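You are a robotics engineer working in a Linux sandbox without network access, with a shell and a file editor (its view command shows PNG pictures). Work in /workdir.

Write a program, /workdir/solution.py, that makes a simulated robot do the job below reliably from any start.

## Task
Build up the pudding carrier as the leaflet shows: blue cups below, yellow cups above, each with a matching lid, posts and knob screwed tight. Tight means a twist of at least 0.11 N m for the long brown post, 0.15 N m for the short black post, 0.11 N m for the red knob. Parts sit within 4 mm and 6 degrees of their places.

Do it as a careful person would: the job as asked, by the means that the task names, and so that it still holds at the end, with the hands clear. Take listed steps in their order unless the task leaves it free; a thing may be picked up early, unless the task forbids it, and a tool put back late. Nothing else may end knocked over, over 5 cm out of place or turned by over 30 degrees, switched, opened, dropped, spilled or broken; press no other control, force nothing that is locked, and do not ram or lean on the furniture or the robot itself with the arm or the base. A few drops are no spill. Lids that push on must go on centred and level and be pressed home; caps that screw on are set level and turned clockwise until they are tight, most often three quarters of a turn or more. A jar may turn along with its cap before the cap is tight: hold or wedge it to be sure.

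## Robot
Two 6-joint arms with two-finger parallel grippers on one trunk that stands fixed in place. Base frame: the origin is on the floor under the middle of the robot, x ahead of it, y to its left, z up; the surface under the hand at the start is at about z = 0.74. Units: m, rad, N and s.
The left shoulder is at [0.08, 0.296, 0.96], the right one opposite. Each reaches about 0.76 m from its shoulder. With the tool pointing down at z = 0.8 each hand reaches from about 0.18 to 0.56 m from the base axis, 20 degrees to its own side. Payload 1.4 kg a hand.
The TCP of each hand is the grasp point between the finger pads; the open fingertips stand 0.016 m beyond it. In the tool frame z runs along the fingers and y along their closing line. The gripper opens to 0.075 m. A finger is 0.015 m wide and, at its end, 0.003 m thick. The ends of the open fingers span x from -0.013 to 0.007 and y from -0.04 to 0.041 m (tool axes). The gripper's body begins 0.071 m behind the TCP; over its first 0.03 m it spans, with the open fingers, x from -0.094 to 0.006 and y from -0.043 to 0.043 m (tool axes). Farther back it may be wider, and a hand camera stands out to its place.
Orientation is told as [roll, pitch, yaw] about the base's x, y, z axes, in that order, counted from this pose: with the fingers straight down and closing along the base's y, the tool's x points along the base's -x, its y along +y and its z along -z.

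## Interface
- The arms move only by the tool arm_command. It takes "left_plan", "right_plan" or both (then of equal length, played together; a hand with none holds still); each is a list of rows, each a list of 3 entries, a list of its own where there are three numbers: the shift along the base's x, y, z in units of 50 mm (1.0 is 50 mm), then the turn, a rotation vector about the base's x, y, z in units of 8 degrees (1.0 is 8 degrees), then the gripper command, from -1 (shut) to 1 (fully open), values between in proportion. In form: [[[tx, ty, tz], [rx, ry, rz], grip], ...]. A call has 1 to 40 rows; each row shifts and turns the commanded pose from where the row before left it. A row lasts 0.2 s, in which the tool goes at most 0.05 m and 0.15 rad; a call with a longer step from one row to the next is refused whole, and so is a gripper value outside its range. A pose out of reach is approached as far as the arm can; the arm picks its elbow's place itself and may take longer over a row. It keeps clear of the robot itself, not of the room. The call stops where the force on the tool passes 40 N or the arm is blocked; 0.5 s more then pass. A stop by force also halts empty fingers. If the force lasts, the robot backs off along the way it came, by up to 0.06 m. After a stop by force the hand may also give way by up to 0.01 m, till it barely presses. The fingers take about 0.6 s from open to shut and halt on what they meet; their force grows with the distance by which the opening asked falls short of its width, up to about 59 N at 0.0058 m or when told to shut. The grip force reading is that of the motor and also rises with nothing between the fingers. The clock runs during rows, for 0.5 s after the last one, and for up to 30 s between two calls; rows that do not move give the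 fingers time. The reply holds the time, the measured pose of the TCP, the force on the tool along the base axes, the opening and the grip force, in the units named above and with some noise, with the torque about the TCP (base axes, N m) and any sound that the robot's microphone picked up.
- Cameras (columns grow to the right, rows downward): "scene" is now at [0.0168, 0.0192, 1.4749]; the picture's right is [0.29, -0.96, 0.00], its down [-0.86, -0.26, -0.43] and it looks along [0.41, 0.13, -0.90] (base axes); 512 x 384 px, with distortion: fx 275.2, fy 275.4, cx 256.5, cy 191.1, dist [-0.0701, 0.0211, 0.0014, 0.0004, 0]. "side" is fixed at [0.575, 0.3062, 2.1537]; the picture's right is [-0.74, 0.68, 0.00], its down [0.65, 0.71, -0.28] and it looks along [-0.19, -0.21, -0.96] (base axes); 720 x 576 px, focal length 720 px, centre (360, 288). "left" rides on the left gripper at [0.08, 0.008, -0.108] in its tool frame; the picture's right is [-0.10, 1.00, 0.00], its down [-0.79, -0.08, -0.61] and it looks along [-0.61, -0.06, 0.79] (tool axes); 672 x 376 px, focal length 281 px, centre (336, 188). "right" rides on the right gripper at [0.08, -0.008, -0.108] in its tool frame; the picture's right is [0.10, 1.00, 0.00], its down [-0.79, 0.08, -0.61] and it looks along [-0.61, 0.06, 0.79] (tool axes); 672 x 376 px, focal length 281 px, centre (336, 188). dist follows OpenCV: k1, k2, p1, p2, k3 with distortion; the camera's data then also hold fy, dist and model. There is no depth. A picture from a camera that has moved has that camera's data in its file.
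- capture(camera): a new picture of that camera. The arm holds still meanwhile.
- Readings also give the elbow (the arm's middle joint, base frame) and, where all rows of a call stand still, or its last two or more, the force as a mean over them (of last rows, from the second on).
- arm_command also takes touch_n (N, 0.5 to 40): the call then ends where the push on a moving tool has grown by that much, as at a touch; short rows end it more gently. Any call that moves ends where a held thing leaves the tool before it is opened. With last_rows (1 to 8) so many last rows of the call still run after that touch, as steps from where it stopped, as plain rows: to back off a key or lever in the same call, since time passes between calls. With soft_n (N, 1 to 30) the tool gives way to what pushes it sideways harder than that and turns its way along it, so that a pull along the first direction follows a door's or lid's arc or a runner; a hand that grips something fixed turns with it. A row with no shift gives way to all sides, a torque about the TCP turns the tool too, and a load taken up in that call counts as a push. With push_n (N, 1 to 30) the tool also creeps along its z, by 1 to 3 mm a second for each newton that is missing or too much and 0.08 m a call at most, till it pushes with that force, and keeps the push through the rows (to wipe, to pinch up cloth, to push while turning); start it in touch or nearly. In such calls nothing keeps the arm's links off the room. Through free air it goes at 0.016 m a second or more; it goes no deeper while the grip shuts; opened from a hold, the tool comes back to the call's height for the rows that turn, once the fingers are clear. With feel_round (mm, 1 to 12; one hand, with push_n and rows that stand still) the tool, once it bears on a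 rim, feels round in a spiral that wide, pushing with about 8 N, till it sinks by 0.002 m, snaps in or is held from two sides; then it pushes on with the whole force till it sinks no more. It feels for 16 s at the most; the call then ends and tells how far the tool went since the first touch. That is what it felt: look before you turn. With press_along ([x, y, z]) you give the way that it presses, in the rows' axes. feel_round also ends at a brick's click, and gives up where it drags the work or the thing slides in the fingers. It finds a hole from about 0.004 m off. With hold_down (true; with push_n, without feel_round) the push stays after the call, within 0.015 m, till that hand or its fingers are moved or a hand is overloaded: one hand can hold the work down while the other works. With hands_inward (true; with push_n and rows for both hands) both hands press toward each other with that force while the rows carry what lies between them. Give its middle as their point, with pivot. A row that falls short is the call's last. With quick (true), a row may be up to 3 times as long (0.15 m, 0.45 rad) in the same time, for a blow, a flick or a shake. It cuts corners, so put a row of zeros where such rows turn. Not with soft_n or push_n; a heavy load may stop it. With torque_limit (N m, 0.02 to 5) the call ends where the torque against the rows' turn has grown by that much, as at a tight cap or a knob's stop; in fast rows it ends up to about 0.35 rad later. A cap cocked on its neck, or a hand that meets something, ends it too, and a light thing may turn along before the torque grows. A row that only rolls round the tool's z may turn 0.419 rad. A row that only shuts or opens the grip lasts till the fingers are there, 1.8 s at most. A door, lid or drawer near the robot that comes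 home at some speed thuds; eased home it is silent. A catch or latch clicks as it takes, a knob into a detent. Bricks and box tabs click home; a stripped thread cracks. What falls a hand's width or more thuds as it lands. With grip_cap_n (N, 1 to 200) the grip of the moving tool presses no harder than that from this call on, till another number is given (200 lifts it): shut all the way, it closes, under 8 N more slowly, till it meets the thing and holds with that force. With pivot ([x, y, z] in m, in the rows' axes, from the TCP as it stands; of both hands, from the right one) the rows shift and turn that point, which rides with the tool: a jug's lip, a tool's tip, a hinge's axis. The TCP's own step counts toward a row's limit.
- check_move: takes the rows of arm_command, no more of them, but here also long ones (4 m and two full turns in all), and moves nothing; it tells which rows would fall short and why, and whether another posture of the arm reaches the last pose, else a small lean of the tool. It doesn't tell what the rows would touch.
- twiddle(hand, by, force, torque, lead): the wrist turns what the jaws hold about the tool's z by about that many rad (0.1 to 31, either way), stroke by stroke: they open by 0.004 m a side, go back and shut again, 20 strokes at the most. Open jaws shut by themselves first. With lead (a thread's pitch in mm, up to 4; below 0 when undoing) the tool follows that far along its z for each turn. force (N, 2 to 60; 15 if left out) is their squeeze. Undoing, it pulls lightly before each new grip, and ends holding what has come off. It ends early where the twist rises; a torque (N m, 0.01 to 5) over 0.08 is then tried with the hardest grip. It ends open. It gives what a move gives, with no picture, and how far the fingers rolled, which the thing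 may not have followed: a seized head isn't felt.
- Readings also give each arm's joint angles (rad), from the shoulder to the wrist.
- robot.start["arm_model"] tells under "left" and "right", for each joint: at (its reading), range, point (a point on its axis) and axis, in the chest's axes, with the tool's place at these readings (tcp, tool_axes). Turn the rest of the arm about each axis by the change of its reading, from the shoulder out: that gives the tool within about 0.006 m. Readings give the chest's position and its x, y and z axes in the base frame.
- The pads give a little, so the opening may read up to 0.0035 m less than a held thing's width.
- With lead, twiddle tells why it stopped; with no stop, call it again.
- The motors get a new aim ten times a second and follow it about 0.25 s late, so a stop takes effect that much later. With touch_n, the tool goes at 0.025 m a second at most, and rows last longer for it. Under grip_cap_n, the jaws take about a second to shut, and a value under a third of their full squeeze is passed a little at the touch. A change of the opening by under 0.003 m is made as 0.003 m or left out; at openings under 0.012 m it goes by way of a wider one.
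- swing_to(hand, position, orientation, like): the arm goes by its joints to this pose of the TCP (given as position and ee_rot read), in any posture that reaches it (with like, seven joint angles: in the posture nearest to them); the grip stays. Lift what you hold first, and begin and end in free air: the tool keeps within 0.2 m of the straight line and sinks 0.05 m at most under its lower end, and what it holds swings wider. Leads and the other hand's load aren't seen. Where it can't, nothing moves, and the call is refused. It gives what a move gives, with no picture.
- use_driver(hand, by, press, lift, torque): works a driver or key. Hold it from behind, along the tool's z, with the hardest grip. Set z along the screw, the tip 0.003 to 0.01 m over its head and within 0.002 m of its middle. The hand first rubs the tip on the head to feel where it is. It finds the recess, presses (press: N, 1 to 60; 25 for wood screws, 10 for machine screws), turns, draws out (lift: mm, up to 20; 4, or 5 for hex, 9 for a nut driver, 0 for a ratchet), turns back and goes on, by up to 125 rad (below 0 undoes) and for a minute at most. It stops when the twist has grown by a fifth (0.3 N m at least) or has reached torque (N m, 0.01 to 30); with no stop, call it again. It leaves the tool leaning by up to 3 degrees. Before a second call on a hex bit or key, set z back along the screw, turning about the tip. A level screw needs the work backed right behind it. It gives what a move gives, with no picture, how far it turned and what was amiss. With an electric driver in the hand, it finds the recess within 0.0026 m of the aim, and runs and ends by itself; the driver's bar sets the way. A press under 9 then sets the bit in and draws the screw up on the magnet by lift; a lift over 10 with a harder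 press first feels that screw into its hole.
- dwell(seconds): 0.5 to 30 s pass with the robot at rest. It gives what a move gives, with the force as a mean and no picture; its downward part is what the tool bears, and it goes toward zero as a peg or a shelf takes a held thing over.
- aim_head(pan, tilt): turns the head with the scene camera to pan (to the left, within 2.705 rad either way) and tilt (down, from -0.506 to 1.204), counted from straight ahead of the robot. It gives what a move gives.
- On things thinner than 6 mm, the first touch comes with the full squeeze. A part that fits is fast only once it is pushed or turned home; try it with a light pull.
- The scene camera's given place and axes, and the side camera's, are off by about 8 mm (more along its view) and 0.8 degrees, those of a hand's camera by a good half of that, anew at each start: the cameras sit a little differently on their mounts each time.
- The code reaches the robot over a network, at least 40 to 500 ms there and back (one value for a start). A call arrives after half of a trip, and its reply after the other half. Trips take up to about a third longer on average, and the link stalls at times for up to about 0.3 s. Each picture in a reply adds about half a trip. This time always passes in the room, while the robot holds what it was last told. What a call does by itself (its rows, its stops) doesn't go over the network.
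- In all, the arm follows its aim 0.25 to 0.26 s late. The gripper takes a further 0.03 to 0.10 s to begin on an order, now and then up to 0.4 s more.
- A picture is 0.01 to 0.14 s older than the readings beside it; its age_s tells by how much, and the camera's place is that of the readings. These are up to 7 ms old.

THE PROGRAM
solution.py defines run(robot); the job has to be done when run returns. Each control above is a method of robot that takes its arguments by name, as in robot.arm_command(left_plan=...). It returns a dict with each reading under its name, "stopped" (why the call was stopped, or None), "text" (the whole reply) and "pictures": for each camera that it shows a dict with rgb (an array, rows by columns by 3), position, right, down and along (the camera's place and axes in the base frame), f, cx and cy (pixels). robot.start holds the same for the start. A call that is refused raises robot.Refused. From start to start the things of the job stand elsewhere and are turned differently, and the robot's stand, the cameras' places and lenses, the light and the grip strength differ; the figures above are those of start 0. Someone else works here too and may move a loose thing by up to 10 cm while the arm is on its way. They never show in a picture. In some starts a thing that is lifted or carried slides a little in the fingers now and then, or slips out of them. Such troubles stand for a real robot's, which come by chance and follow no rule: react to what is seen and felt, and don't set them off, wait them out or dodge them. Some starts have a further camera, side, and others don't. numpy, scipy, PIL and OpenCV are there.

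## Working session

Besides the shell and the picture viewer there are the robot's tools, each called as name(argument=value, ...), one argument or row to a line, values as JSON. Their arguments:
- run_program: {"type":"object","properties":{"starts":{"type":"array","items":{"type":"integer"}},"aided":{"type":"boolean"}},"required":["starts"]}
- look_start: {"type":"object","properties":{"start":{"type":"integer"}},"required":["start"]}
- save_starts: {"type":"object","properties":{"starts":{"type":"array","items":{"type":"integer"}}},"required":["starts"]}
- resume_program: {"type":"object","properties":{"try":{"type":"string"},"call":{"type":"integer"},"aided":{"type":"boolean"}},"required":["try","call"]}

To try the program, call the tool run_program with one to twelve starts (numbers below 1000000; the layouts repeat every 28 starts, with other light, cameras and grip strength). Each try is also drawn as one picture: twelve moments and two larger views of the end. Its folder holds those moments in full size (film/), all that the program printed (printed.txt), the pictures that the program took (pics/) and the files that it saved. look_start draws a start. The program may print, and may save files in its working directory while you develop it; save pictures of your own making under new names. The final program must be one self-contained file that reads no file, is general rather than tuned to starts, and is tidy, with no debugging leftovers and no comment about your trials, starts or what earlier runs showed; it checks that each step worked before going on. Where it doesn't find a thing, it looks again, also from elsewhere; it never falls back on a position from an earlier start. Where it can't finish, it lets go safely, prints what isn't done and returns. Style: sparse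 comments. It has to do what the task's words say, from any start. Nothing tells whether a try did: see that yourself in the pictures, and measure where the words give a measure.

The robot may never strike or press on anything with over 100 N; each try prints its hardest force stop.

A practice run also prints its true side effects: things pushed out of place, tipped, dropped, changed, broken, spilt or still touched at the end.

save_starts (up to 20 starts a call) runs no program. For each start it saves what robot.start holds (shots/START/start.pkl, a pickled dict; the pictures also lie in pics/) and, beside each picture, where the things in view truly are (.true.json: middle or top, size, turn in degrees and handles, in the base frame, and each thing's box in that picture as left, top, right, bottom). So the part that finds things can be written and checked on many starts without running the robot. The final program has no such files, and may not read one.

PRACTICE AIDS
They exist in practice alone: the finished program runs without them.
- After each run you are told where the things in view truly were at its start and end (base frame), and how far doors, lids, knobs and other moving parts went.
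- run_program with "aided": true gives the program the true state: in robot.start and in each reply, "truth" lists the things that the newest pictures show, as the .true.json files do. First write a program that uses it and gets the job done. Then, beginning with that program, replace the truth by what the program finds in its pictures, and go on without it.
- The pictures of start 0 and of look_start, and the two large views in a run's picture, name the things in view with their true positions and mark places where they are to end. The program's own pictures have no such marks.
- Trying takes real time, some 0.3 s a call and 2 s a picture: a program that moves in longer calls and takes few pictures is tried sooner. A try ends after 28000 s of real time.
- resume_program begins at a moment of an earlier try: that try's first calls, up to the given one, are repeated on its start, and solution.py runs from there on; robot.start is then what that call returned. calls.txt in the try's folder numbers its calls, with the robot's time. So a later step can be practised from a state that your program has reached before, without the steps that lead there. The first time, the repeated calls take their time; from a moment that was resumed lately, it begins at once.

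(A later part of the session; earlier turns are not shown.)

```bash
cd /workdir && cat src/plan.py
```

```text
from move import *
from scipy.sparse.csgraph import dijkstra

TURNS = np.arange(24) * 15 * DEGREE
SLANTS = np.arange(-150, 161, 10) * DEGREE
# Where the middle of the held band lies on the pad (tool x, z), and what such a shallow grip costs.
PAD_SPOTS = np.array([(-2, 0, 1), (-1, 0, 6), (0.5, 0, 10), (3.5, 0, 11), (1.5, 0, 12.5)]) / 1000
PAD_COSTS = np.array([0, 0.15, 0.5, 0.8, 0.9])
PLAY, STAND_OFF, SHORT_STAND_OFF, LIFT = 0.009, 0.055, 0.04, 0.035
COLUMN_RADIUS = 0.056
REGRASP_COST, AWKWARD_COST, FLOP_COST, NEARNESS_COST = 4.0, 2.5, 3.0, 50
PAPER_CELL, PAPER_CORNER = 0.005, np.array([0.0, -0.8])


def shortage(value, least, plenty):
    """A cost that is 0 from plenty on, 1 at least and endless below."""
    return np.where(value < least, np.inf, np.clip((plenty - value) / (plenty - least), 0, 1) ** 2)


def opening_for(width, play=PLAY):
    return np.minimum(width + 2 * play, MAX_OPENING)


def hand_centres(width):
    return HAND_BALLS[:, :3] + HAND_BALLS[:, 4:] * np.reshape(width, np.shape(width) + (1, 1)) / 2 * [0, 1, 0]


def finger_room(shape, holds, width, opening):
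    """The least gap between a thing and the hand that comes up to it and nearly shuts on it."""
    stages = (holds, width + 0.006), (holds, opening), (backed(holds, 0.012), opening)
    return np.min([(shape.distance(hand_centres(w) @ T[:, :3, :3].swapaxes(1, 2) + T[:, None, :3, 3]) - HAND_BALLS[:, 3]).min(1) for T, w in stages], 0)


class Grips:
    """Ways to hold a kind of thing: tool poses in its frame, by class and by turn about its axis."""

    def __init__(self, poses, widths, openings, costs):
        self.poses, self.widths, self.openings, self.costs = map(np.array, (poses, widths, openings, costs))

    @classmethod
    def usual(cls, kind):
        low, high, width = kind.bands[0]
        rows = []
        for slant in SLANTS:
            found = 0
            for spot, cost in zip(PAD_SPOTS, PAD_COSTS):
                T = tool_pose((0, 0, (low + high) / 2), TURNS, slant) @ pose(None, -spot)
                fits = finger_room(kind.shape, T, width, opening_for(width)) > 0.001
                if fits.any() and found < 3:
                    found += fits.all()
                    rows.append((T, width, opening_for(width), np.where(fits, cost + 0.5 * (slant < -0.05), np.inf)))
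        return cls(*zip(*rows))


class Leg:
    """One carry: a hand takes a thing by the tool pose hold in the thing's frame and leaves it in the pose end."""

    def __init__(self, cost, hand=None, grips=None, index=None, end=None):
        self.cost, self.hand, self.end = cost, hand, end
        if np.isfinite(cost):
            self.hold, self.width, self.opening = grips.poses[index], grips.widths[index[0]], grips.openings[index[0]]

    def __lt__(self, other):
        return self.cost < other.cost

    def __bool__(self):
        return bool(np.isfinite(self.cost))

    @classmethod
    def best(cls, kind, grips, taking, leaving, end=None, rest=0.0):
        """The cheapest leg, from each hand's costs of taking and of leaving; it may be left turned as its symmetry allows."""
        legs, turns = [], kind.folds or len(TURNS)
        for hand, cost in taking.items():
            cost = cost + np.tile(leaving[hand].reshape(len(cost), turns, -1).min(1), turns)
            legs.append(cls(cost.min() + rest, hand, grips, np.unravel_index(cost.argmin(), cost.shape), end))
        return min(legs)


class Planner:
    def __init__(self, world):
        self.world, self.paper, self.imagined, self.slack = world, np.ones((2, 2)), None, 0.0
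        self.grips = {name: Grips.usual(kind) for name, kind in KINDS.items() if len(kind.bands)}
        self.skins = {name: kind.shape.skin(0.007 if kind.folds else 0.005) for name, kind in KINDS.items()}
        self.parked = {hand: ik(hand, tool_pose((0.26, 0.36 * side, 1.01)))[0] for hand, side in SIDE.items()}

    def map_paper(self, view):
        """Maps the leaflets that stand behind the board, from a picture taken from above."""
        x, y = np.mgrid[0:1.2:PAPER_CELL, PAPER_CORNER[1]:0.8:PAPER_CELL]
        X = apply(inv(view.camera.pose), np.stack([x, y, TABLE + 0 * x], -1))
        white, uv = view.planes[WHITE] * self.world.unexplained(view, WHITE), view.lens.pixels(X)
        paper = (sample(white, uv) > 0.5) & view.lens.inside(uv) & (x > self.world.board[1, 0] + 0.015)
        paper = cv2.morphologyEx(cv2.morphologyEx(paper.astype(np.uint8), cv2.MORPH_OPEN, np.ones((3, 3))), cv2.MORPH_CLOSE, np.ones((15, 15)))
        self.paper = cv2.distanceTransform(1 - paper, cv2.DIST_L2, 5) * PAPER_CELL

    def balls(self, hand, q, width):
        arm = self.world.arms[hand]
        T, (links, radii) = arm.tools(q), link_balls(hand, q + arm.error)
        fingers = hand_centres(width) @ T[..., :3, :3].swapaxes(-1, -2) + T[..., None, :3, 3]
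        return np.concatenate([fingers, apply(arm.placement, links)], -2), np.r_[HAND_BALLS[:, 3], radii], T

    @property
    def obstacles(self):
        return [t for t in self.imagined or self.world.things if not t.held]

    @contextlib.contextmanager
    def imagining(self, things, slack=0.0):
        """Plans for other things than stand there now, with all gaps taken as wider by slack."""
        before = self.imagined, self.slack
        self.imagined, self.slack = things or self.imagined, self.slack + slack
        try:
            yield
        finally:
            self.imagined, self.slack = before

    def held_by(self, hand):
        return next((t for t in self.world.things if t.parent is self.world.arms[hand]), None)

    def room_distance(self, X, skip=()):
        """The distance from points to the furniture and to the things that aren't in a hand."""
        cell = np.clip((X[..., :2] - PAPER_CORNER) / PAPER_CELL, 0, np.array(self.paper.shape) - 1).astype(int)
        d = np.minimum.reduce([X[..., 2] - TABLE, box_distance(X, *self.world.board), self.world.home[1] + 0.6 - X[..., 1],
                               self.paper[cell[..., 0], cell[..., 1]] - 0.012 + np.maximum(X[..., 2] - 1.1, 0)])
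        for thing in self.obstacles:
            if thing not in skip:
                near = ((X - thing.middle) ** 2).sum(-1) < (thing.shape.reach + 0.07) ** 2
                d[near] = np.minimum(d[near], thing.shape.distance(apply(inv(thing.pose), X[near])))
        return d

    def clearance(self, hand, q, width, skip=(), loaded=False, alone=False):
        """The least gap round an arm at readings q (n, 6); alone takes the other arm as parked."""
        X, radii, T = self.balls(hand, q, width)
        held = self.held_by(hand) if loaded else None
        if held:
            skin = apply(held.T, self.skins[held.kind.name])
            X, radii = np.concatenate([X, apply(T, skin)], 1), np.r_[radii, np.zeros(len(skin))]
        gap = np.minimum(self.room_distance(X, skip), box_distance(X, *self.world.stand) - 0.001) - radii
        other = other_than(hand)
        arm = self.world.arms[other]
        Y, sizes, _ = self.balls(other, self.parked[other] if alone else arm.q, arm.width)
        Y, sizes = Y[sizes > 0.004], sizes[sizes > 0.004] + 0.04
        if self.held_by(other) and not alone:
            skin = apply(self.held_by(other).pose, self.skins[self.held_by(other).kind.name][::3])
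            Y, sizes = np.r_[Y, skin], np.r_[sizes, np.full(len(skin), 0.005)]
        near = box_distance(X, Y.min(0), Y.max(0)) < 0.18
        if near.any():
            gap[near] = np.minimum(gap[near], (cdist(X[near], Y) - sizes).min(1) - np.broadcast_to(radii, near.shape)[near])
        return np.minimum(gap.min(1) + self.slack, self.own_gap(hand, q, width) - 0.004 + self.slack / 2)

    @staticmethod
    def own_gap(hand, q, width):
        """The least gap from a hand to its own arm and to the stand, as the robot reckons it from its readings."""
        points, _, T = chain(hand, q)
        X = hand_centres(width) @ T[..., :3, :3].swapaxes(-1, -2) + T[..., None, :3, 3]
        root, shoulder, elbow = (points[:, None, k] for k in range(3))
        along = np.clip(((X - shoulder) * (elbow - shoulder)).sum(-1, keepdims=True) / UPPER_ARM ** 2, 0, 1)
        upper_arm = np.linalg.norm(X - shoulder - along * (elbow - shoulder), axis=-1) - LINK_RADII[0]
        column = box_distance(X, root - 0.1 * UP, root + 0.06 * UP) - COLUMN_RADIUS
        return (np.minimum.reduce([box_distance(X, *STAND), upper_arm, column]) - HAND_BALLS[:, 3]).min(1)

    def ease(self, hand, T):
        """Readings for tool poses and the cost of their nearness to the arm's limits."""
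        q, room = self.world.arms[hand].joints(T)
        return q, 1.5 * shortage(room, 0.03, 0.25) + 2 * shortage(bend_of(q), 0.2, 0.7)

    def raised(self, hand, q, height, slope=0.0):
        """Readings that have the hand that much higher, drawn in toward the shoulder as far as it has to be."""
        arm = self.world.arms[hand]
        return drawn_in(arm.joints(shifted(arm.tools(q), (slope * height, 0, height)))[0], np.minimum(bend_of(q) + 2 * height, 0.5))

    def slope(self, thing, T):
        """How far ahead a thing at the pose T has to go for each step up, to get out from under the stand."""
        X = apply(T, self.skins[thing.kind.name])
        return 1.2 * max(self.world.stand[1, 0] + 0.014 - X[:, 0].min(), 0) / LIFT * (np.abs(X[:, 1]).min() < STAND[1, 1] + 0.01)

    def lifting(self, hand, height):
        """The path that takes a hand straight up, as nearly as it can."""
        held = self.held_by(hand)
        slope = self.slope(held, held.pose) if held else 0.0
        return within_limits([self.raised(hand, self.world.arms[hand].q, z, slope) for z in np.linspace(0, height, 8)], 0.02)

    def grip_costs(self, hand, thing, T, grips):
        """The cost of each class and turn of grip on a thing at the pose T, for taking it or leaving it there."""
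        tools = T @ grips.poses
        (q, ease), (near, _), (far, far_ease) = (self.ease(hand, backed(tools, d)) for d in (0, 0.02, STAND_OFF))
        above = self.raised(hand, q, LIFT, self.slope(thing, T))
        cost = ease + 0.3 * far_ease + 0.5 * shortage(room_of(above), 0.03, 0.25) + 0.6 * (1 + tools[..., 2, 2]) + grips.costs / 2
        shut, wide = (np.broadcast_to(w[:, None], cost.shape) for w in (grips.widths, grips.openings))
        for at, widths, least, plenty in ((q, wide, 0.0012, 0.006), (q, shut, 0.0012, 0.005), (near, wide, 0.003, 0.012),
                                          (far, wide, 0.006, 0.02), (above, shut, 0.003, 0.015)):
            ok = np.isfinite(cost)
            if ok.any():
                cost[ok] += shortage(self.clearance(hand, at[ok], widths[ok], [thing], alone=True), least, plenty)
        return cost

    def awkward_grip(self, hand, thing, band):
        """Searches freely for a grip on a thing that none of the usual ones reaches; gives its cost and the grip."""
        arm, (low, high, width) = self.world.arms[hand], band
        lower, upper = np.array([(low, -np.pi, -np.pi, -0.15, -0.006, 0, 0.004, -1), (high, np.pi, np.pi, 0.15, 0.004, 0.0125, PLAY, 1)])
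        random = np.random.default_rng(self.world.clock)
        X, best = random.uniform(lower, upper, (30000, 8)), (np.inf, None)
        for scale in (0.1, 0.06, 0.04, 0.025, 0.015, 0):
            height, turn, slant, skew, x, z, play, bias = X.T
            x, opening = np.maximum(x, 0.9 * z - 0.0115), opening_for(width, play)
            holds = tool_pose(np.outer(height, UP), turn, slant) @ pose(rot(2, skew)) @ pose(None, -np.c_[x, bias * (play - 0.004), z])
            q, room = arm.joints(thing.pose @ holds)
            far, far_room = arm.joints(backed(thing.pose @ holds, STAND_OFF))
            lack = np.maximum(0.05 - np.minimum(room, far_room), 0) + np.maximum(0.2 - bend_of(q), 0) / 10 + np.maximum(arm.tools(q)[:, 2, 2] + 0.35, 0)
            lack += np.maximum(np.abs(np.arccos(np.cos(slant))[:, None] - thing.kind.releases).min(1) - 50 * DEGREE, 0)
            keep = np.argsort(lack)[:1000]
            X, holds, q, far, opening, lack = (a[keep] for a in (X, holds, q, far, opening, lack))
            gaps = [self.clearance(hand, at, w, [thing], alone=True) - least for at, w, least in (
                (q, opening, 0), (far, opening, 0.005), (self.raised(hand, q, LIFT, self.slope(thing, thing.pose)), opening, 0.003))]
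            gap = np.min([*gaps, finger_room(thing.shape, holds, width, opening) - 0.001], 0)
            cost = (100 * lack + 600 * np.maximum(0.002 - gap, 0) + 100 * np.maximum(0.005 - gaps[0], 0) + 3 * np.maximum(0.45 - bend_of(q), 0)
                    + 20 * X[:, 3] ** 2 + (X[:, 5] / 0.012) ** 2 + 120 * (PLAY - X[:, 6]) + 0.3 * X[:, 7] ** 2)
            order = np.argsort(cost)[:30]
            k = order[0]
            if lack[k] < 0.003 and gap[k] > -0.002 and cost[k] < best[0]:
                best = cost[k], Grips([pose(rot(2, TURNS)) @ holds[k]], [width], [opening[k]], [0 * TURNS])
            self.why = np.r_[X[k, :4] * (1000, 57.3, 57.3, 57.3), X[k, 4:7] * 1000, X[k, 7]], cost[k], lack[k], bend_of(q[k]), np.array([g[k] for g in gaps] + [gap[k]]) * 1000, 180 - tilt_of(thing.pose @ holds[k]) / DEGREE  #dev
            X = np.repeat(X[order], 25, 0)
            X = np.clip(X + scale * (upper - lower) * (2, 0.25, 0.25, 2, 2, 2, 2, 2) * random.normal(size=X.shape), lower - (0, 9, 9, 0, 0, 0, 0, 0), upper + (0, 9, 9, 0, 0, 0, 0, 0))
        return best

    def spots(self, thing):
        """Free places on the board to put a thing down for a new grip."""
        low, high = self.world.board
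        X = np.mgrid[max(low[0] + 0.04, 0.27):high[0] - 0.04:0.01, low[1] + 0.05:high[1] - 0.05:0.01].reshape(2, -1).T
        others = [t for t in self.obstacles if t is not thing]
        free = np.min([cdist(X, apply(t.pose, self.skins[t.kind.name][::5])[:, :2]).min(1) for t in others], 0)
        value, out = np.minimum(free, 0.085) - 0.12 * np.maximum(X[:, 0] - 0.4, 0), []
        for y in (0.22, 0, -0.22):
            best = (value - 0.12 * np.abs(X[:, 1] - y)).argmax()
            if free[best] > thing.shape.radius + 0.012 and not any(np.linalg.norm(X[best] - p) < 0.05 for p in out):
                out.append(X[best])
        return out

    def resting_poses(self, thing, leans):
        shape, out = thing.shape, []
        for spot, lean in itertools.product(self.spots(thing), leans):
            for yaw in np.arange(8 if lean else 1) * np.pi / 4:
                R = rot(2, yaw) @ rot(1, lean)
                T = pose(R, np.r_[spot - (R @ shape.middle)[:2], BOARD - shape.lowest(lean)])
                if self.room_distance(apply(T, self.skins[thing.kind.name]) + 0.008 * UP, [thing]).min() > 0.007:
                    out.append(T)
        return out

    def tables(self, thing, T, grips=None, hands=SIDE):
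        return {hand: self.grip_costs(hand, thing, T, grips or self.grips[thing.kind.name]) for hand in hands}

    def taking_cost(self, thing):
        return min(cost.min() for cost in self.tables(thing, thing.pose).values())

    def route(self, thing, goal, later=None):
        """The first leg of the cheapest way to bring a thing to its goal, by new grips if need be.
        With later, the things as they will stand when its turn comes, it is only put aside till then."""
        kind, grips, taking = thing.kind, self.grips[thing.kind.name], self.tables(thing, thing.pose)
        with self.imagining(later):
            arriving = self.tables(thing, goal)
            best = Leg(np.inf) if later else Leg.best(kind, grips, taking, arriving, goal)
            stops = self.resting_poses(thing, kind.leans) if best.cost > REGRASP_COST + 2 else []
            tables = [self.tables(thing, T) for T in stops]
        if not stops:
            return best
        tolls = np.array([REGRASP_COST + (tilt_of(T) > 0.1) for T in stops])
        hops = np.array([[Leg.best(kind, grips, a, b).cost for b in tables] for a in tables])
        rest = tolls + [Leg.best(kind, grips, a, arriving).cost for a in tables]
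        for _ in range(2):
            rest = np.minimum(rest, tolls + (hops + rest).min(1))
        if tilt_of(thing.pose) > 0.3:
            for T in self.resting_poses(thing, kind.releases[len(kind.leans):]):
                nearest = np.argmin([np.linalg.norm((T - stop)[:2, 3]) for stop in stops])
                stops, tables, rest = stops + [T], tables + [self.tables(thing, T)], np.append(rest, rest[nearest] + FLOP_COST)
        best = min(best, *(Leg.best(kind, grips, taking, *way) for way in zip(tables, stops, rest)))
        if min(cost.min() for cost in taking.values()) > AWKWARD_COST + 1 or not best:
            for hand, band in itertools.product(SIDE, kind.bands):
                cost, odd = self.awkward_grip(hand, thing, band)
                if odd:
                    taking = {hand: np.where(TURNS == 0, cost + AWKWARD_COST, np.inf)[None]}
                    best = min(best, *(Leg.best(kind, odd, taking, self.tables(thing, T, odd, [hand]), T, more) for T, more in zip(stops, rest)))
        return best

    def leaving(self, hand, thing, goal, hover):
        """The best turn of a held thing's goal pose, for setting it down from hover above and drawing back."""
        arm = self.world.arms[hand]
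        count = thing.kind.folds or 72
        goals = goal @ pose(rot(2, np.arange(count) * 2 * np.pi / count))
        tools = goals @ inv(thing.T)
        cost = np.zeros(count)
        wide = opening_for(arm.width)
        for T, width, least, plenty in ((tools, wide, 0.0005, 0.008), (tools, arm.width, 0.0005, 0.008),
                                        (shifted(tools, hover * UP), arm.width, 0.003, 0.015), (backed(tools, 0.04), wide, 0.003, 0.015)):
            q, ease = self.ease(hand, T)
            cost += ease / 2 + shortage(self.clearance(hand, q, width, [thing], alone=True), least, plenty)
        cost += 0.3 * np.abs(q[:, 4:]).sum(1)
        return goals[cost.argmin()] if np.isfinite(cost.min()) else None

    def strokes(self, thing, height, width, hands=SIDE):
        """The best way to turn an upright thing: a hand, a tool pose and how far it may swing clockwise from there."""
        angles, best = np.arange(72) * -5 * DEGREE, (0,)
        middle = apply(thing.pose, (0, 0, height))
        for hand, slant in itertools.product(hands, np.arange(0, 56, 5) * DEGREE):
            T = swung(tool_pose(middle, 0, slant) @ pose(None, -PAD_SPOTS[1]), middle, angles)
            (q, room), (far, far_room) = (self.world.arms[hand].joints(backed(T, d)) for d in (0, SHORT_STAND_OFF))
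            ok = (room > 0.1) & (bend_of(q) > 0.4) & (far_room > 0.04) & (bend_of(far) > 0.25)
            if ok.any():
                ok[ok] = self.clearance(hand, q[ok], width + 0.014, [thing], alone=True) > 0.008
            for first in np.flatnonzero(ok & ~np.roll(ok, 1)):
                span = min(np.roll(ok, -first).argmin() - 1, 30) * 5 * DEGREE
                start = first + (np.roll(ok, -first).argmin() - 1 - round(span / DEGREE / 5)) // 2
                best = max(best, (span - 1.5 * slant, hand, T[start % 72], span), key=lambda way: way[0])
        return best[1:]

    def shortfall(self, hand, q, width, ends, gaps):
        """How far readings fall short of keeping 2 cm from everything, or of gaining on the gaps at the ends of a way."""
        away = cdist(fk(hand, q)[:, :3, 3], fk(hand, ends)[:, :3, 3]) + 0.1 * cdist(q, ends, "chebyshev")
        gap = self.clearance(hand, q, width, loaded=True)
        wanted, needed = (np.minimum(most, (gaps + gain * away).min(1) - 0.002) for most, gain in ((0.02, 0.15), (0.008, 0.03)))
        return np.where(gap < needed, np.inf, np.maximum(wanted - gap, 0))

    def joined(self, hand, a, b):
        """Readings from a to b, along the tool's straight line if the arm can."""
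        arm = self.world.arms[hand]
        A, B = arm.tools(a), arm.tools(b)
        count = int(np.linalg.norm((B - A)[:3, 3]) / 0.012 + np.abs(b - a).max() / 0.08) + 2
        q, room = arm.joints(line(A, B, count))
        if room.min() > min(room[0], room[-1], 0.04) - 0.01 and np.abs(np.diff(q, axis=0)).max() < 0.2:
            return q
        return np.linspace(a, b, count)

    def waypoints(self, hand, goal):
        """Readings to go by, the start and the goal first, and the upright stack that each is in (-1 for none)."""
        arm, held = self.world.arms[hand], self.held_by(hand)
        end, (back, room) = arm.tools(goal), arm.joints(backed(arm.tool, 0.05))
        levels = end[2, 3] + 0.03 * np.arange(-10, 12)
        levels = levels[(levels > min(arm.tool[2, 3], end[2, 3]) - 0.015) & (levels < max(arm.tool[2, 3], end[2, 3]) + 0.2)]
        feet = [arm.q, goal, back if room > 0.02 else arm.q]
        stops = list(enumerate(feet))
        for stack, foot in enumerate(feet):
            stops += [(stack, within_limits(self.raised(hand, foot, z), 0.08)) for z in levels - arm.tools(foot)[2, 3] if z > 0.01]
        if held:
            middle, shoulder = apply(end @ held.T, held.shape.middle), arm.root.T[:3, 3]
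            for stack, R in enumerate(rot(2, TURNS[::2]), len(feet)):
                spot = self.world.home + R[:, 0] * (BASE.radius + held.shape.radius + 0.035)
                turn = np.arctan2(*(spot - shoulder)[1::-1]) - np.arctan2(*(middle - shoulder)[1::-1])
                T = shifted(swung(end, middle, turn), (spot - middle) * (1, 1, 0))
                stops += [(stack, q) for q, room in (arm.joints(shifted(T, z * UP)) for z in levels - T[2, 3]) if room > 0.08 and bend_of(q) > 0.3]
        spare = np.random.default_rng(self.world.clock).normal(0, 0.3, (30, 6)) + (arm.q + goal + self.parked[hand]) / 3
        stops += [(-1, q) for q in np.clip([self.parked[hand], *spare], Q_LOW + 0.3, Q_HIGH - 0.1)]
        return map(np.array, zip(*stops))

    def transit(self, hand, goal, width):
        """Paths, to be played one after the other, that bring the arm to the readings goal; or None. A load is kept low."""
        (stack, q), held = self.waypoints(hand, goal), self.held_by(hand)
        ends = q[:2], self.clearance(hand, q[:2], width, loaded=True)
        short, T = self.shortfall(hand, q, width, *ends), self.world.arms[hand].tools(q)
        X, free = T[:, :3, 3], np.logical_or.outer(stack < 0, stack < 0)
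        length = cdist(X, X) + 0.1 * cdist(q, q, "chebyshev")
        if held:
            fall, lean = np.maximum(apply(T @ held.T, held.shape.hull)[..., 2].min(1) - BOARD, 0), tilt_of(T @ held.T)
            length = length * (1 + np.add.outer(fall, fall) / 0.08) + np.abs(lean[:, None] - lean[:2]).min(1)
        length += 0.03 + 0.15 * free
        linked = free | np.equal.outer(stack, stack) | (cdist(X[:, 2:], X[:, 2:]) < 0.016)
        linked[:3, :3] = True
        cost = np.where(linked, length + NEARNESS_COST * np.maximum.outer(short, short), np.inf)
        paths, checked = {}, np.zeros(cost.shape, bool)
        while True:
            total, before = dijkstra(cost if len(paths) < 200 else np.where(checked, cost, np.inf), indices=0, return_predecessors=True)
            if np.isinf(total[1]):
                return None
            links = [(before[1], 1)]
            while links[0][0]:
                links.insert(0, (before[links[0][0]], links[0][0]))
            if all(checked[link] for link in links):
                return [paths[link] for link in links]
            for a, b in (link for link in links if not checked[link]):
                paths[a, b], checked[a, b] = self.joined(hand, q[a], q[b]), True
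                cost[a, b] = length[a, b] + NEARNESS_COST * self.shortfall(hand, paths[a, b], width, *ends).max()

    def viewpoints(self, hand, point, distances, dislike=None, skip=()):
        """Readings from which the hand's camera has a clear view of a point, best first; dislike rates the lines of sight."""
        arm = self.world.arms[hand]
        yaw, tilt, far = box(TURNS, np.arange(-50, 75, 10) * DEGREE, distances).T
        T = tool_pose((0, 0, 0), yaw, tilt)
        sight = T[:, :3, :3] @ (-np.sin(0.37), 0, np.cos(0.37))
        T = shifted(T, point - sight * far[:, None] - T[:, :3, :3] @ arm.camera.T[:3, 3])
        q, cost = self.ease(hand, T)
        cost = cost + 0.3 * np.abs(q - arm.q).sum(1) + 4 * far + (0 if dislike is None else dislike(sight))
        order = [i for i in np.argsort(cost)[:250] if np.isfinite(cost[i])]
        if not order:
            return []
        q, cost, sight, far = q[order], cost[order], sight[order], far[order]
        cost += shortage(self.clearance(hand, q, MAX_OPENING, loaded=True), 0.015, 0.035)
        rays = point - sight[:, None] * (0.02 + np.linspace(0, 1, 14) * (far[:, None] - 0.02))[..., None]
        other = other_than(hand)
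        Y, sizes, _ = self.balls(other, self.world.arms[other].q, self.world.arms[other].width)
        hidden = np.minimum((cdist(rays.reshape(-1, 3), Y) - sizes).min(1).reshape(rays.shape[:2]), self.room_distance(rays, skip))
        cost += 2 * shortage(np.minimum(hidden, box_distance(rays, *self.world.stand)).min(1), 0.001, 0.012)
        return [q[i] for i in np.argsort(cost) if np.isfinite(cost[i])]
```

```bash
cd /workdir && cat src/handle.py src/screw.py
```

```text
from look import *


def gap_between(A, B):
    """How far apart two poses of a round thing are, and by what angle their axes differ."""
    return np.linalg.norm(A[:3, 3] - B[:3, 3]), np.arccos(np.clip(A[:3, 2] @ B[:3, 2], -1, 1))


class Handler(Scout):
    """Takes things up and sets them down."""

    def refind(self, thing, camera):
        """Looks at a thing again; it may turn out to lie elsewhere."""
        middle = thing.middle
        self.look(camera)
        if thing in self.world.things:
            return thing
        near = [t for t in self.loose(thing.kind.name) if np.linalg.norm(t.middle - middle) < 0.13]
        if not near:
            self.missed_at = middle
            raise Setback(f"the {thing.kind.name} has gone from its place")
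        return min(near, key=lambda t: np.linalg.norm(t.middle - middle))

    def take(self, thing, plan):
        """Takes a thing up by the leg that plan(thing) gives; returns the thing and the leg."""
        for _ in range(5):
            leg, planned = plan(thing), thing.pose
            say("take", thing.kind.name, leg.hand, thing.middle, "cost", leg.cost, "tilt", tilt_of(thing.pose) / DEGREE, "tool", leg and 180 - tilt_of(thing.pose @ leg.hold) / DEGREE, leg and leg.end[:3, 3])  #dev
            drive = self.drives[leg.hand]
            self.park(other_than(leg.hand))
            self.travel(leg.hand, drive.arm.joints(backed(thing.pose @ leg.hold, STAND_OFF))[0], leg.opening)
            for distance in (0.022, 0):
                seen = self.refind(thing, leg.hand)
                shift, lean = gap_between(seen.pose, planned)
                q = drive.arm.joints(seen.pose @ leg.hold)[0]
                if seen is not thing or shift > 0.012 or lean > 0.25 or self.planner.clearance(leg.hand, q[None], leg.opening, [seen])[0] < -0.0025:
                    thing = seen
                    if not distance:
                        self.withdraw(drive)
                    break
                drive.go(backed(thing.pose @ leg.hold, distance))
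            else:
                self.grasp(drive, thing, leg)
                return thing, leg
        raise Setback(f"the {thing.kind.name} doesn't stay where it is")

    def grasp(self, drive, thing, leg):
        world, arm = self.world, drive.arm
        left = drive.home_in(thing.pose @ leg.hold, within=(0.002, 0.002, 0.0015), tries=3)
        width = drive.close(thing.kind.force)
        say("  closed", width * 1000, "left", left * 1000)  #dev
        if not -0.005 < width - leg.width < 0.003:
            drive.open(leg.opening)
            world.loosen(thing, 0.005, 0.15)
            thing.sightings = int(bool(thing.kind.folds))
            self.withdraw(drive)
            self.look(leg.hand)
            raise Setback(f"the grip missed the {thing.kind.name}")
        thing.taken_from, thing.held_width, drive.load = thing.pose, width, thing.kind.weight
        world.hand_over(thing, arm)
        self.centre_in_hand(thing, leg.hold)
        drive.follow(self.planner.lifting(leg.hand, LIFT), speed=GENTLE)
        self.check_hold(drive, thing)

    def centre_in_hand(self, thing, hold):
        """The shutting fingers shift a thing to their middle and square it to their pads."""
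        band = np.array([0, 0, apply(hold, (0, 0, 0.006))[2]])
        point, axis = apply(thing.T, band), thing.T[:3, 2]
        R = exp_rot(np.cross(axis, unit(axis * (1, 0, 1)))) @ thing.T[:3, :3]
        thing.T = pose(R, point * (1, 0, 1) - R @ band)
        lever = adjoint(pose(None, band))
        self.world.P[thing.slot, thing.slot] += lever @ spread_of(0.0012, [0.04, 0.04, 0.04 * bool(thing.kind.folds)]) @ lever.T

    def check_hold(self, drive, thing):
        """Measures how a thing sits in the hand, and that it still does. The other hand looks too if it stands by."""
        self.look(drive.hand)
        if not self.seen(thing) and drive.arm.width < thing.held_width - 0.004:
            raise Setback(f"the {thing.kind.name} has slipped from the fingers")
        if not self.parked(other_than(drive.hand)):
            say("  own", self.seen(thing), between(np.eye(4), thing.T) * 1000, np.sqrt(np.diag(self.world.spread(thing, drive.arm))) * 1000)  #dev
            self.look(other_than(drive.hand), [t for t in self.world.things if not t.loose])
        say("  in hand", self.seen(thing), getattr(thing.fit, "score", 0), between(np.eye(4), thing.T) * 1000, np.sqrt(np.diag(self.world.spread(thing, drive.arm))) * 1000)  #dev

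    def withdraw(self, drive):
        """Draws an empty hand back or up, or another way if that leaves it more room."""
        tool = drive.arm.tool
        ways = unit(box(*[(0, -1, 1)] * 3) + 0.7 * (UP - tool[:3, 2]))
        paths = [drive.straight(backed(tool, 0.045)), self.planner.lifting(drive.hand, 0.045), *(drive.straight(shifted(tool, 0.045 * way)) for way in ways)]
        rooms = [-1 if path is None else np.minimum(self.planner.clearance(drive.hand, path, drive.arm.width), 0.003).mean() - 0.0007 * (k > 1)
                 for k, path in enumerate(paths)]
        drive.follow(paths[np.argmax(rooms)], speed=GENTLE, expect=["reach"])

    def let_go(self, drive, thing, parent=None):
        drive.open(opening_for(drive.arm.width))
        self.world.hand_over(thing, parent)
        self.withdraw(drive)
        self.world.loosen(thing, 0.002, [0.05, 0.05, 0.03 * bool(thing.kind.folds)])

    def stand_by(self, drive, thing, q):
        """Posts the other hand where it will see a held thing from the side once the holding arm is at the readings q."""
        hand = other_than(drive.hand)
        with drive.arm.posed(q):
            point, across = apply(thing.pose, (0, 0, 0.012)), drive.arm.tool[:3, 1]
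            own = unit(point - drive.arm.camera.pose[:3, 3])
            posts = self.planner.viewpoints(hand, point, [0.22, 0.26, 0.3, 0.34], lambda sight: 2 * (sight @ across) ** 2 + 3 * (sight @ own) ** 2)
        self.go_to_any(hand, [q for q in posts[:20] if self.planner.clearance(hand, q[None], MAX_OPENING)[0] > 0.015])

    def hover(self, drive, thing, site, height, watched=False):
        """Brings a held thing over the pose site(); gives a function for the tool's pose with the thing some height over it."""
        for slack in (0, 0.002, 0.004)[:3 if np.hypot(*(site()[:3, 3] - self.world.home)[:2]) > BASE.radius else 2]:
            with self.planner.imagining(None, slack):
                goal = self.planner.leaving(drive.hand, thing, site(), height)
            if goal is not None:
                break
        else:
            raise Setback(f"the {thing.kind.name} can't be set down as it is held")
        turn = inv(site()) @ goal

        def tool(height):
            return shifted(site() @ turn, height * UP) @ inv(thing.T)

        q = drive.arm.joints(tool(height))[0]
        if watched:
            self.stand_by(drive, thing, q)
        self.travel(drive.hand, q)
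        self.check_hold(drive, thing)
        return tool

    def set_down(self, drive, thing, site, rim=0.0, parent=None):
        """Lowers a held thing to the pose site(), past a rim of some height, and lets go."""
        tool = self.hover(drive, thing, site, rim + 0.022)
        for attempt in range(3):
            drive.go(tool(rim + 0.006))
            if attempt == 1:
                self.stand_by(drive, thing, drive.arm.q)
            self.check_hold(drive, thing)
            if rim:
                left = drive.home_in(tool(rim + 0.004), thing.T[:3, 3], (0.0012, 0.0012, 0.003), 5)
                say("  over", left * 1000)  #dev
            drive.go(tool(-0.002), SLOW, touching=True)
            if (thing.pose - site())[2, 3] > 0.002:
                drive.go(tool(-0.005), SLOW, touching=True)
            say("  down", (thing.pose - site())[:3, 3] * 1000)  #dev
            if (thing.pose - site())[2, 3] < (0.003 if rim and attempt < 2 else 0.008):
                self.let_go(drive, thing, parent)
                return
        raise Setback(f"the {thing.kind.name} doesn't go down into its place")

    def put_aside(self, drive, thing):
        """Gets a held thing out of the hand, on to a free spot or back to where it was."""
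        goals = sorted(self.planner.resting_poses(thing, thing.kind.releases), key=tilt_of) + [thing.taken_from]
        for slack, T in itertools.product((0, 0.004), goals):
            with self.planner.imagining(None, slack):
                if self.planner.leaving(drive.hand, thing, T, 0.022) is not None:
                    self.set_down(drive, thing, lambda: T)
                    self.look(drive.hand)
                    return
        raise Setback(f"there is nowhere to put the {thing.kind.name}")
from handle import *

TURNING, TIGHTENING, SNUG = (0.03, 0.11), (0.008, 0.025), 0.07


class Twist:
    """The torque that a part needs and the one aimed at, the grip for it, and a push that keeps the base from turning.
    Each part gets less than the one under it, which would else turn on and take the tier along."""

    def __init__(self, needed, aimed, grip, push=0.0):
        self.needed, self.aimed, self.grip, self.push = needed, aimed, grip, push


class Fitter(Handler):
    """Slides parts over studs and screws them tight."""

    @property
    def base(self):
        return self.world.of("base")[0]

    def jostled(self, shift, turn, tip=0.005):
        """The base isn't fixed, and the tier tips on its stud: whatever touches the carrier may move them."""
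        self.world.loosen(self.base, [shift, shift, 0], [0, 0, turn])
        for tier in self.world.of("tier"):
            if tier.placed:
                self.world.loosen(tier, [0.0002, 0.0002, 0.0005], [tip, tip, turn])

    def slide_on(self, drive, thing, site, tip, rest, parent):
        """Lowers a held thing over a stud whose tip is that high over the pose site(), to the height rest, and lets go."""
        tool = self.hover(drive, thing, site, tip + 0.018, watched=True)
        for attempt in range(6):
            drive.go(tool(tip + 0.006))
            self.check_hold(drive, thing)
            left = drive.home_in(tool(tip + 0.004), thing.T[:3, 3], (0.0009, 0.0009, 0.0025), 6)
            say("  over", left * 1000, np.sqrt(np.diag(self.world.spread(thing, parent))) * 1000, "turn", between(site(), thing.pose)[3:] / DEGREE)  #dev
            for height in sorted({max(tip - 0.012, rest - 0.004), rest - 0.004}, reverse=True):
                drive.go(tool(height), SLOW, touching=True)
                say("  slid", (thing.pose - site())[:3, 3] * 1000, "turn", between(site(), thing.pose)[3:] / DEGREE)  #dev
                if (thing.pose - site())[2, 3] > max(height, rest) + 0.005:
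                    break
            self.jostled(0.001, 0.005)
            self.world.loosen(thing, 0.001, [0.02, 0.02, 0.05 * bool(thing.kind.folds)])
            self.check_hold(drive, thing)
            turn = offset(drive.arm.tool, tool(0))[5] * bool(thing.kind.folds)
            say("  on stud", self.height_on_stud(thing, site(), parent) * 1000, (thing.pose - site())[:3, 3] * 1000, turn / DEGREE, np.sqrt(np.diag(self.world.spread(thing, parent))) * 1000)  #dev
            strict = attempt < 3
            if self.height_on_stud(thing, site(), parent) < rest + (0.0022 if strict else 0.0035) and abs(turn) < (2 if strict else 4) * DEGREE:
                self.let_go(drive, thing, parent)
                return
        raise Setback(f"the {thing.kind.name} doesn't go over its stud")

    def height_on_stud(self, thing, site, parent):
        """How high a thing is over its place, given that it is centred on it."""
        d, S = -(inv(thing.pose) @ site)[:3, 3], self.world.spread(thing, parent)
        return d[2] - S[2, :2] @ np.linalg.solve(S[:2, :2] + np.eye(2) * 0.0007 ** 2, d[:2])

    def screw(self, thing, site, twist):
        """Turns a thing down its stud to the pose site(), till it stands the twist without giving."""
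        strokes, torque = Strokes(self, thing), twist.aimed
        for attempt in range(12):
            if strokes.run_down() < 0.7 and attempt:
                torque = max(0.92 * torque, twist.needed + 0.03)
            if strokes.tighten(twist, torque):
                if strokes.turned > 12 or (thing.pose - site())[2, 3] < 0.002:
                    self.withdraw(strokes.drive)
                    return
                strokes.undo(twist.grip)
        raise Setback(f"the {thing.kind.name} doesn't come tight")


class Strokes:
    """One hand's strokes round an upright part on the carrier; angles count clockwise."""

    def __init__(self, fitter, thing):
        (low, high, self.width), self.fitter, self.thing = thing.kind.bands[0], fitter, thing
        way = fitter.planner.strokes(thing, (low + high) / 2, self.width)
        if not way:
            raise Setback(f"there is no room to turn the {thing.kind.name}")
        hand, first, self.span = way
        say("screw", thing.kind.name, hand, self.span / DEGREE, 180 - tilt_of(first) / DEGREE)  #dev
        self.first, self.drive, self.opening = shifted(first, -thing.pose[:3, 3]), fitter.drives[hand], self.width + 0.014
        self.turned = 0.0
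        fitter.park(other_than(hand))
        fitter.travel(hand, self.drive.arm.joints(backed(self.tools(0), SHORT_STAND_OFF))[0], self.opening)
        fitter.look(hand)
        self.drive.go(self.tools(0))

    def tools(self, angles):
        return shifted(swung(self.first, (0, 0, 0), -np.asarray(angles)), self.thing.pose[:3, 3])

    @property
    def angle(self):
        return self.span / 2 - log_rot(self.drive.arm.tool[:3, :3] @ self.tools(self.span / 2)[:3, :3].T)[2]

    def swing(self, end, speed, **options):
        return self.drive.follow(self.drive.arm.joints(self.tools(np.linspace(self.angle, end, 30)))[0], speed=speed, **options)

    def look(self):
        self.fitter.look(self.drive.hand, [t for t in self.fitter.world.things if t.in_carrier])

    def make(self, start, angle, speed, force, limit, push=0.0):
        """One stroke; gives how far it went and whether the torque passed the limit."""
        fitter, drive = self.fitter, self.drive
        if abs(self.angle - start) > 0.04:
            self.swing(start, BRISK)
        self.look()
        drive.home_in(self.tools(start), within=(0.0015, 0.0015, 0.002), tries=3)
        if abs(drive.close(force) - self.width) > 0.005:
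            raise Setback(f"the grip missed the {self.thing.kind.name}")
        if push:
            drive.press(push)
        stopped = self.swing(start + angle, speed, torque_limit=limit, touching=True, expect=[""])
        reached = self.angle - start
        reply = drive.reply  #dev
        self.turned += reached
        drive.open(self.opening)
        fitter.jostled(0.001, 0.012)
        fitter.world.loosen(self.thing, [0.0002, 0.0002, 0.0004], [0.003, 0.003, 0])
        self.look()
        fitter.robot.stroke(fitter, self, limit, reached, stopped, reply)  #dev
        return reached, bool(stopped) and "torque" in stopped

    def run_down(self):
        """Strokes with a grip so light that it slips before the base turns, till two in a row meet resistance; gives their sum."""
        before, snug = self.turned, False
        for _ in range(20):
            reached, resisted = self.make(0, self.span, TURNING, 0.5 / self.width, SNUG)
            if snug and resisted and reached < 0.5:
                break
            snug = resisted
        return self.turned - before

    def tighten(self, twist, torque):
        """Slow strokes with a firm grip, till two in a row reach the torque almost at once; tells whether all reached it."""
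        gains = []
        for aside in (0, -0.3, 0.3, 0, -0.3):
            reached, resisted = self.make(max(self.span / 2 - 0.2 + aside, 0), 0.4, TIGHTENING, twist.grip, torque, twist.push)
            gains.append(reached)
            if not resisted or len(gains) > 2 and max(gains[-2:]) < 3.5 * DEGREE:
                break
        return resisted

    def undo(self, force):
        """Turns a part that binds high on its thread back off it."""
        for _ in range(int(self.turned / self.span) + 2):
            self.make(self.span, -self.span, TURNING, force, 0.5)
```

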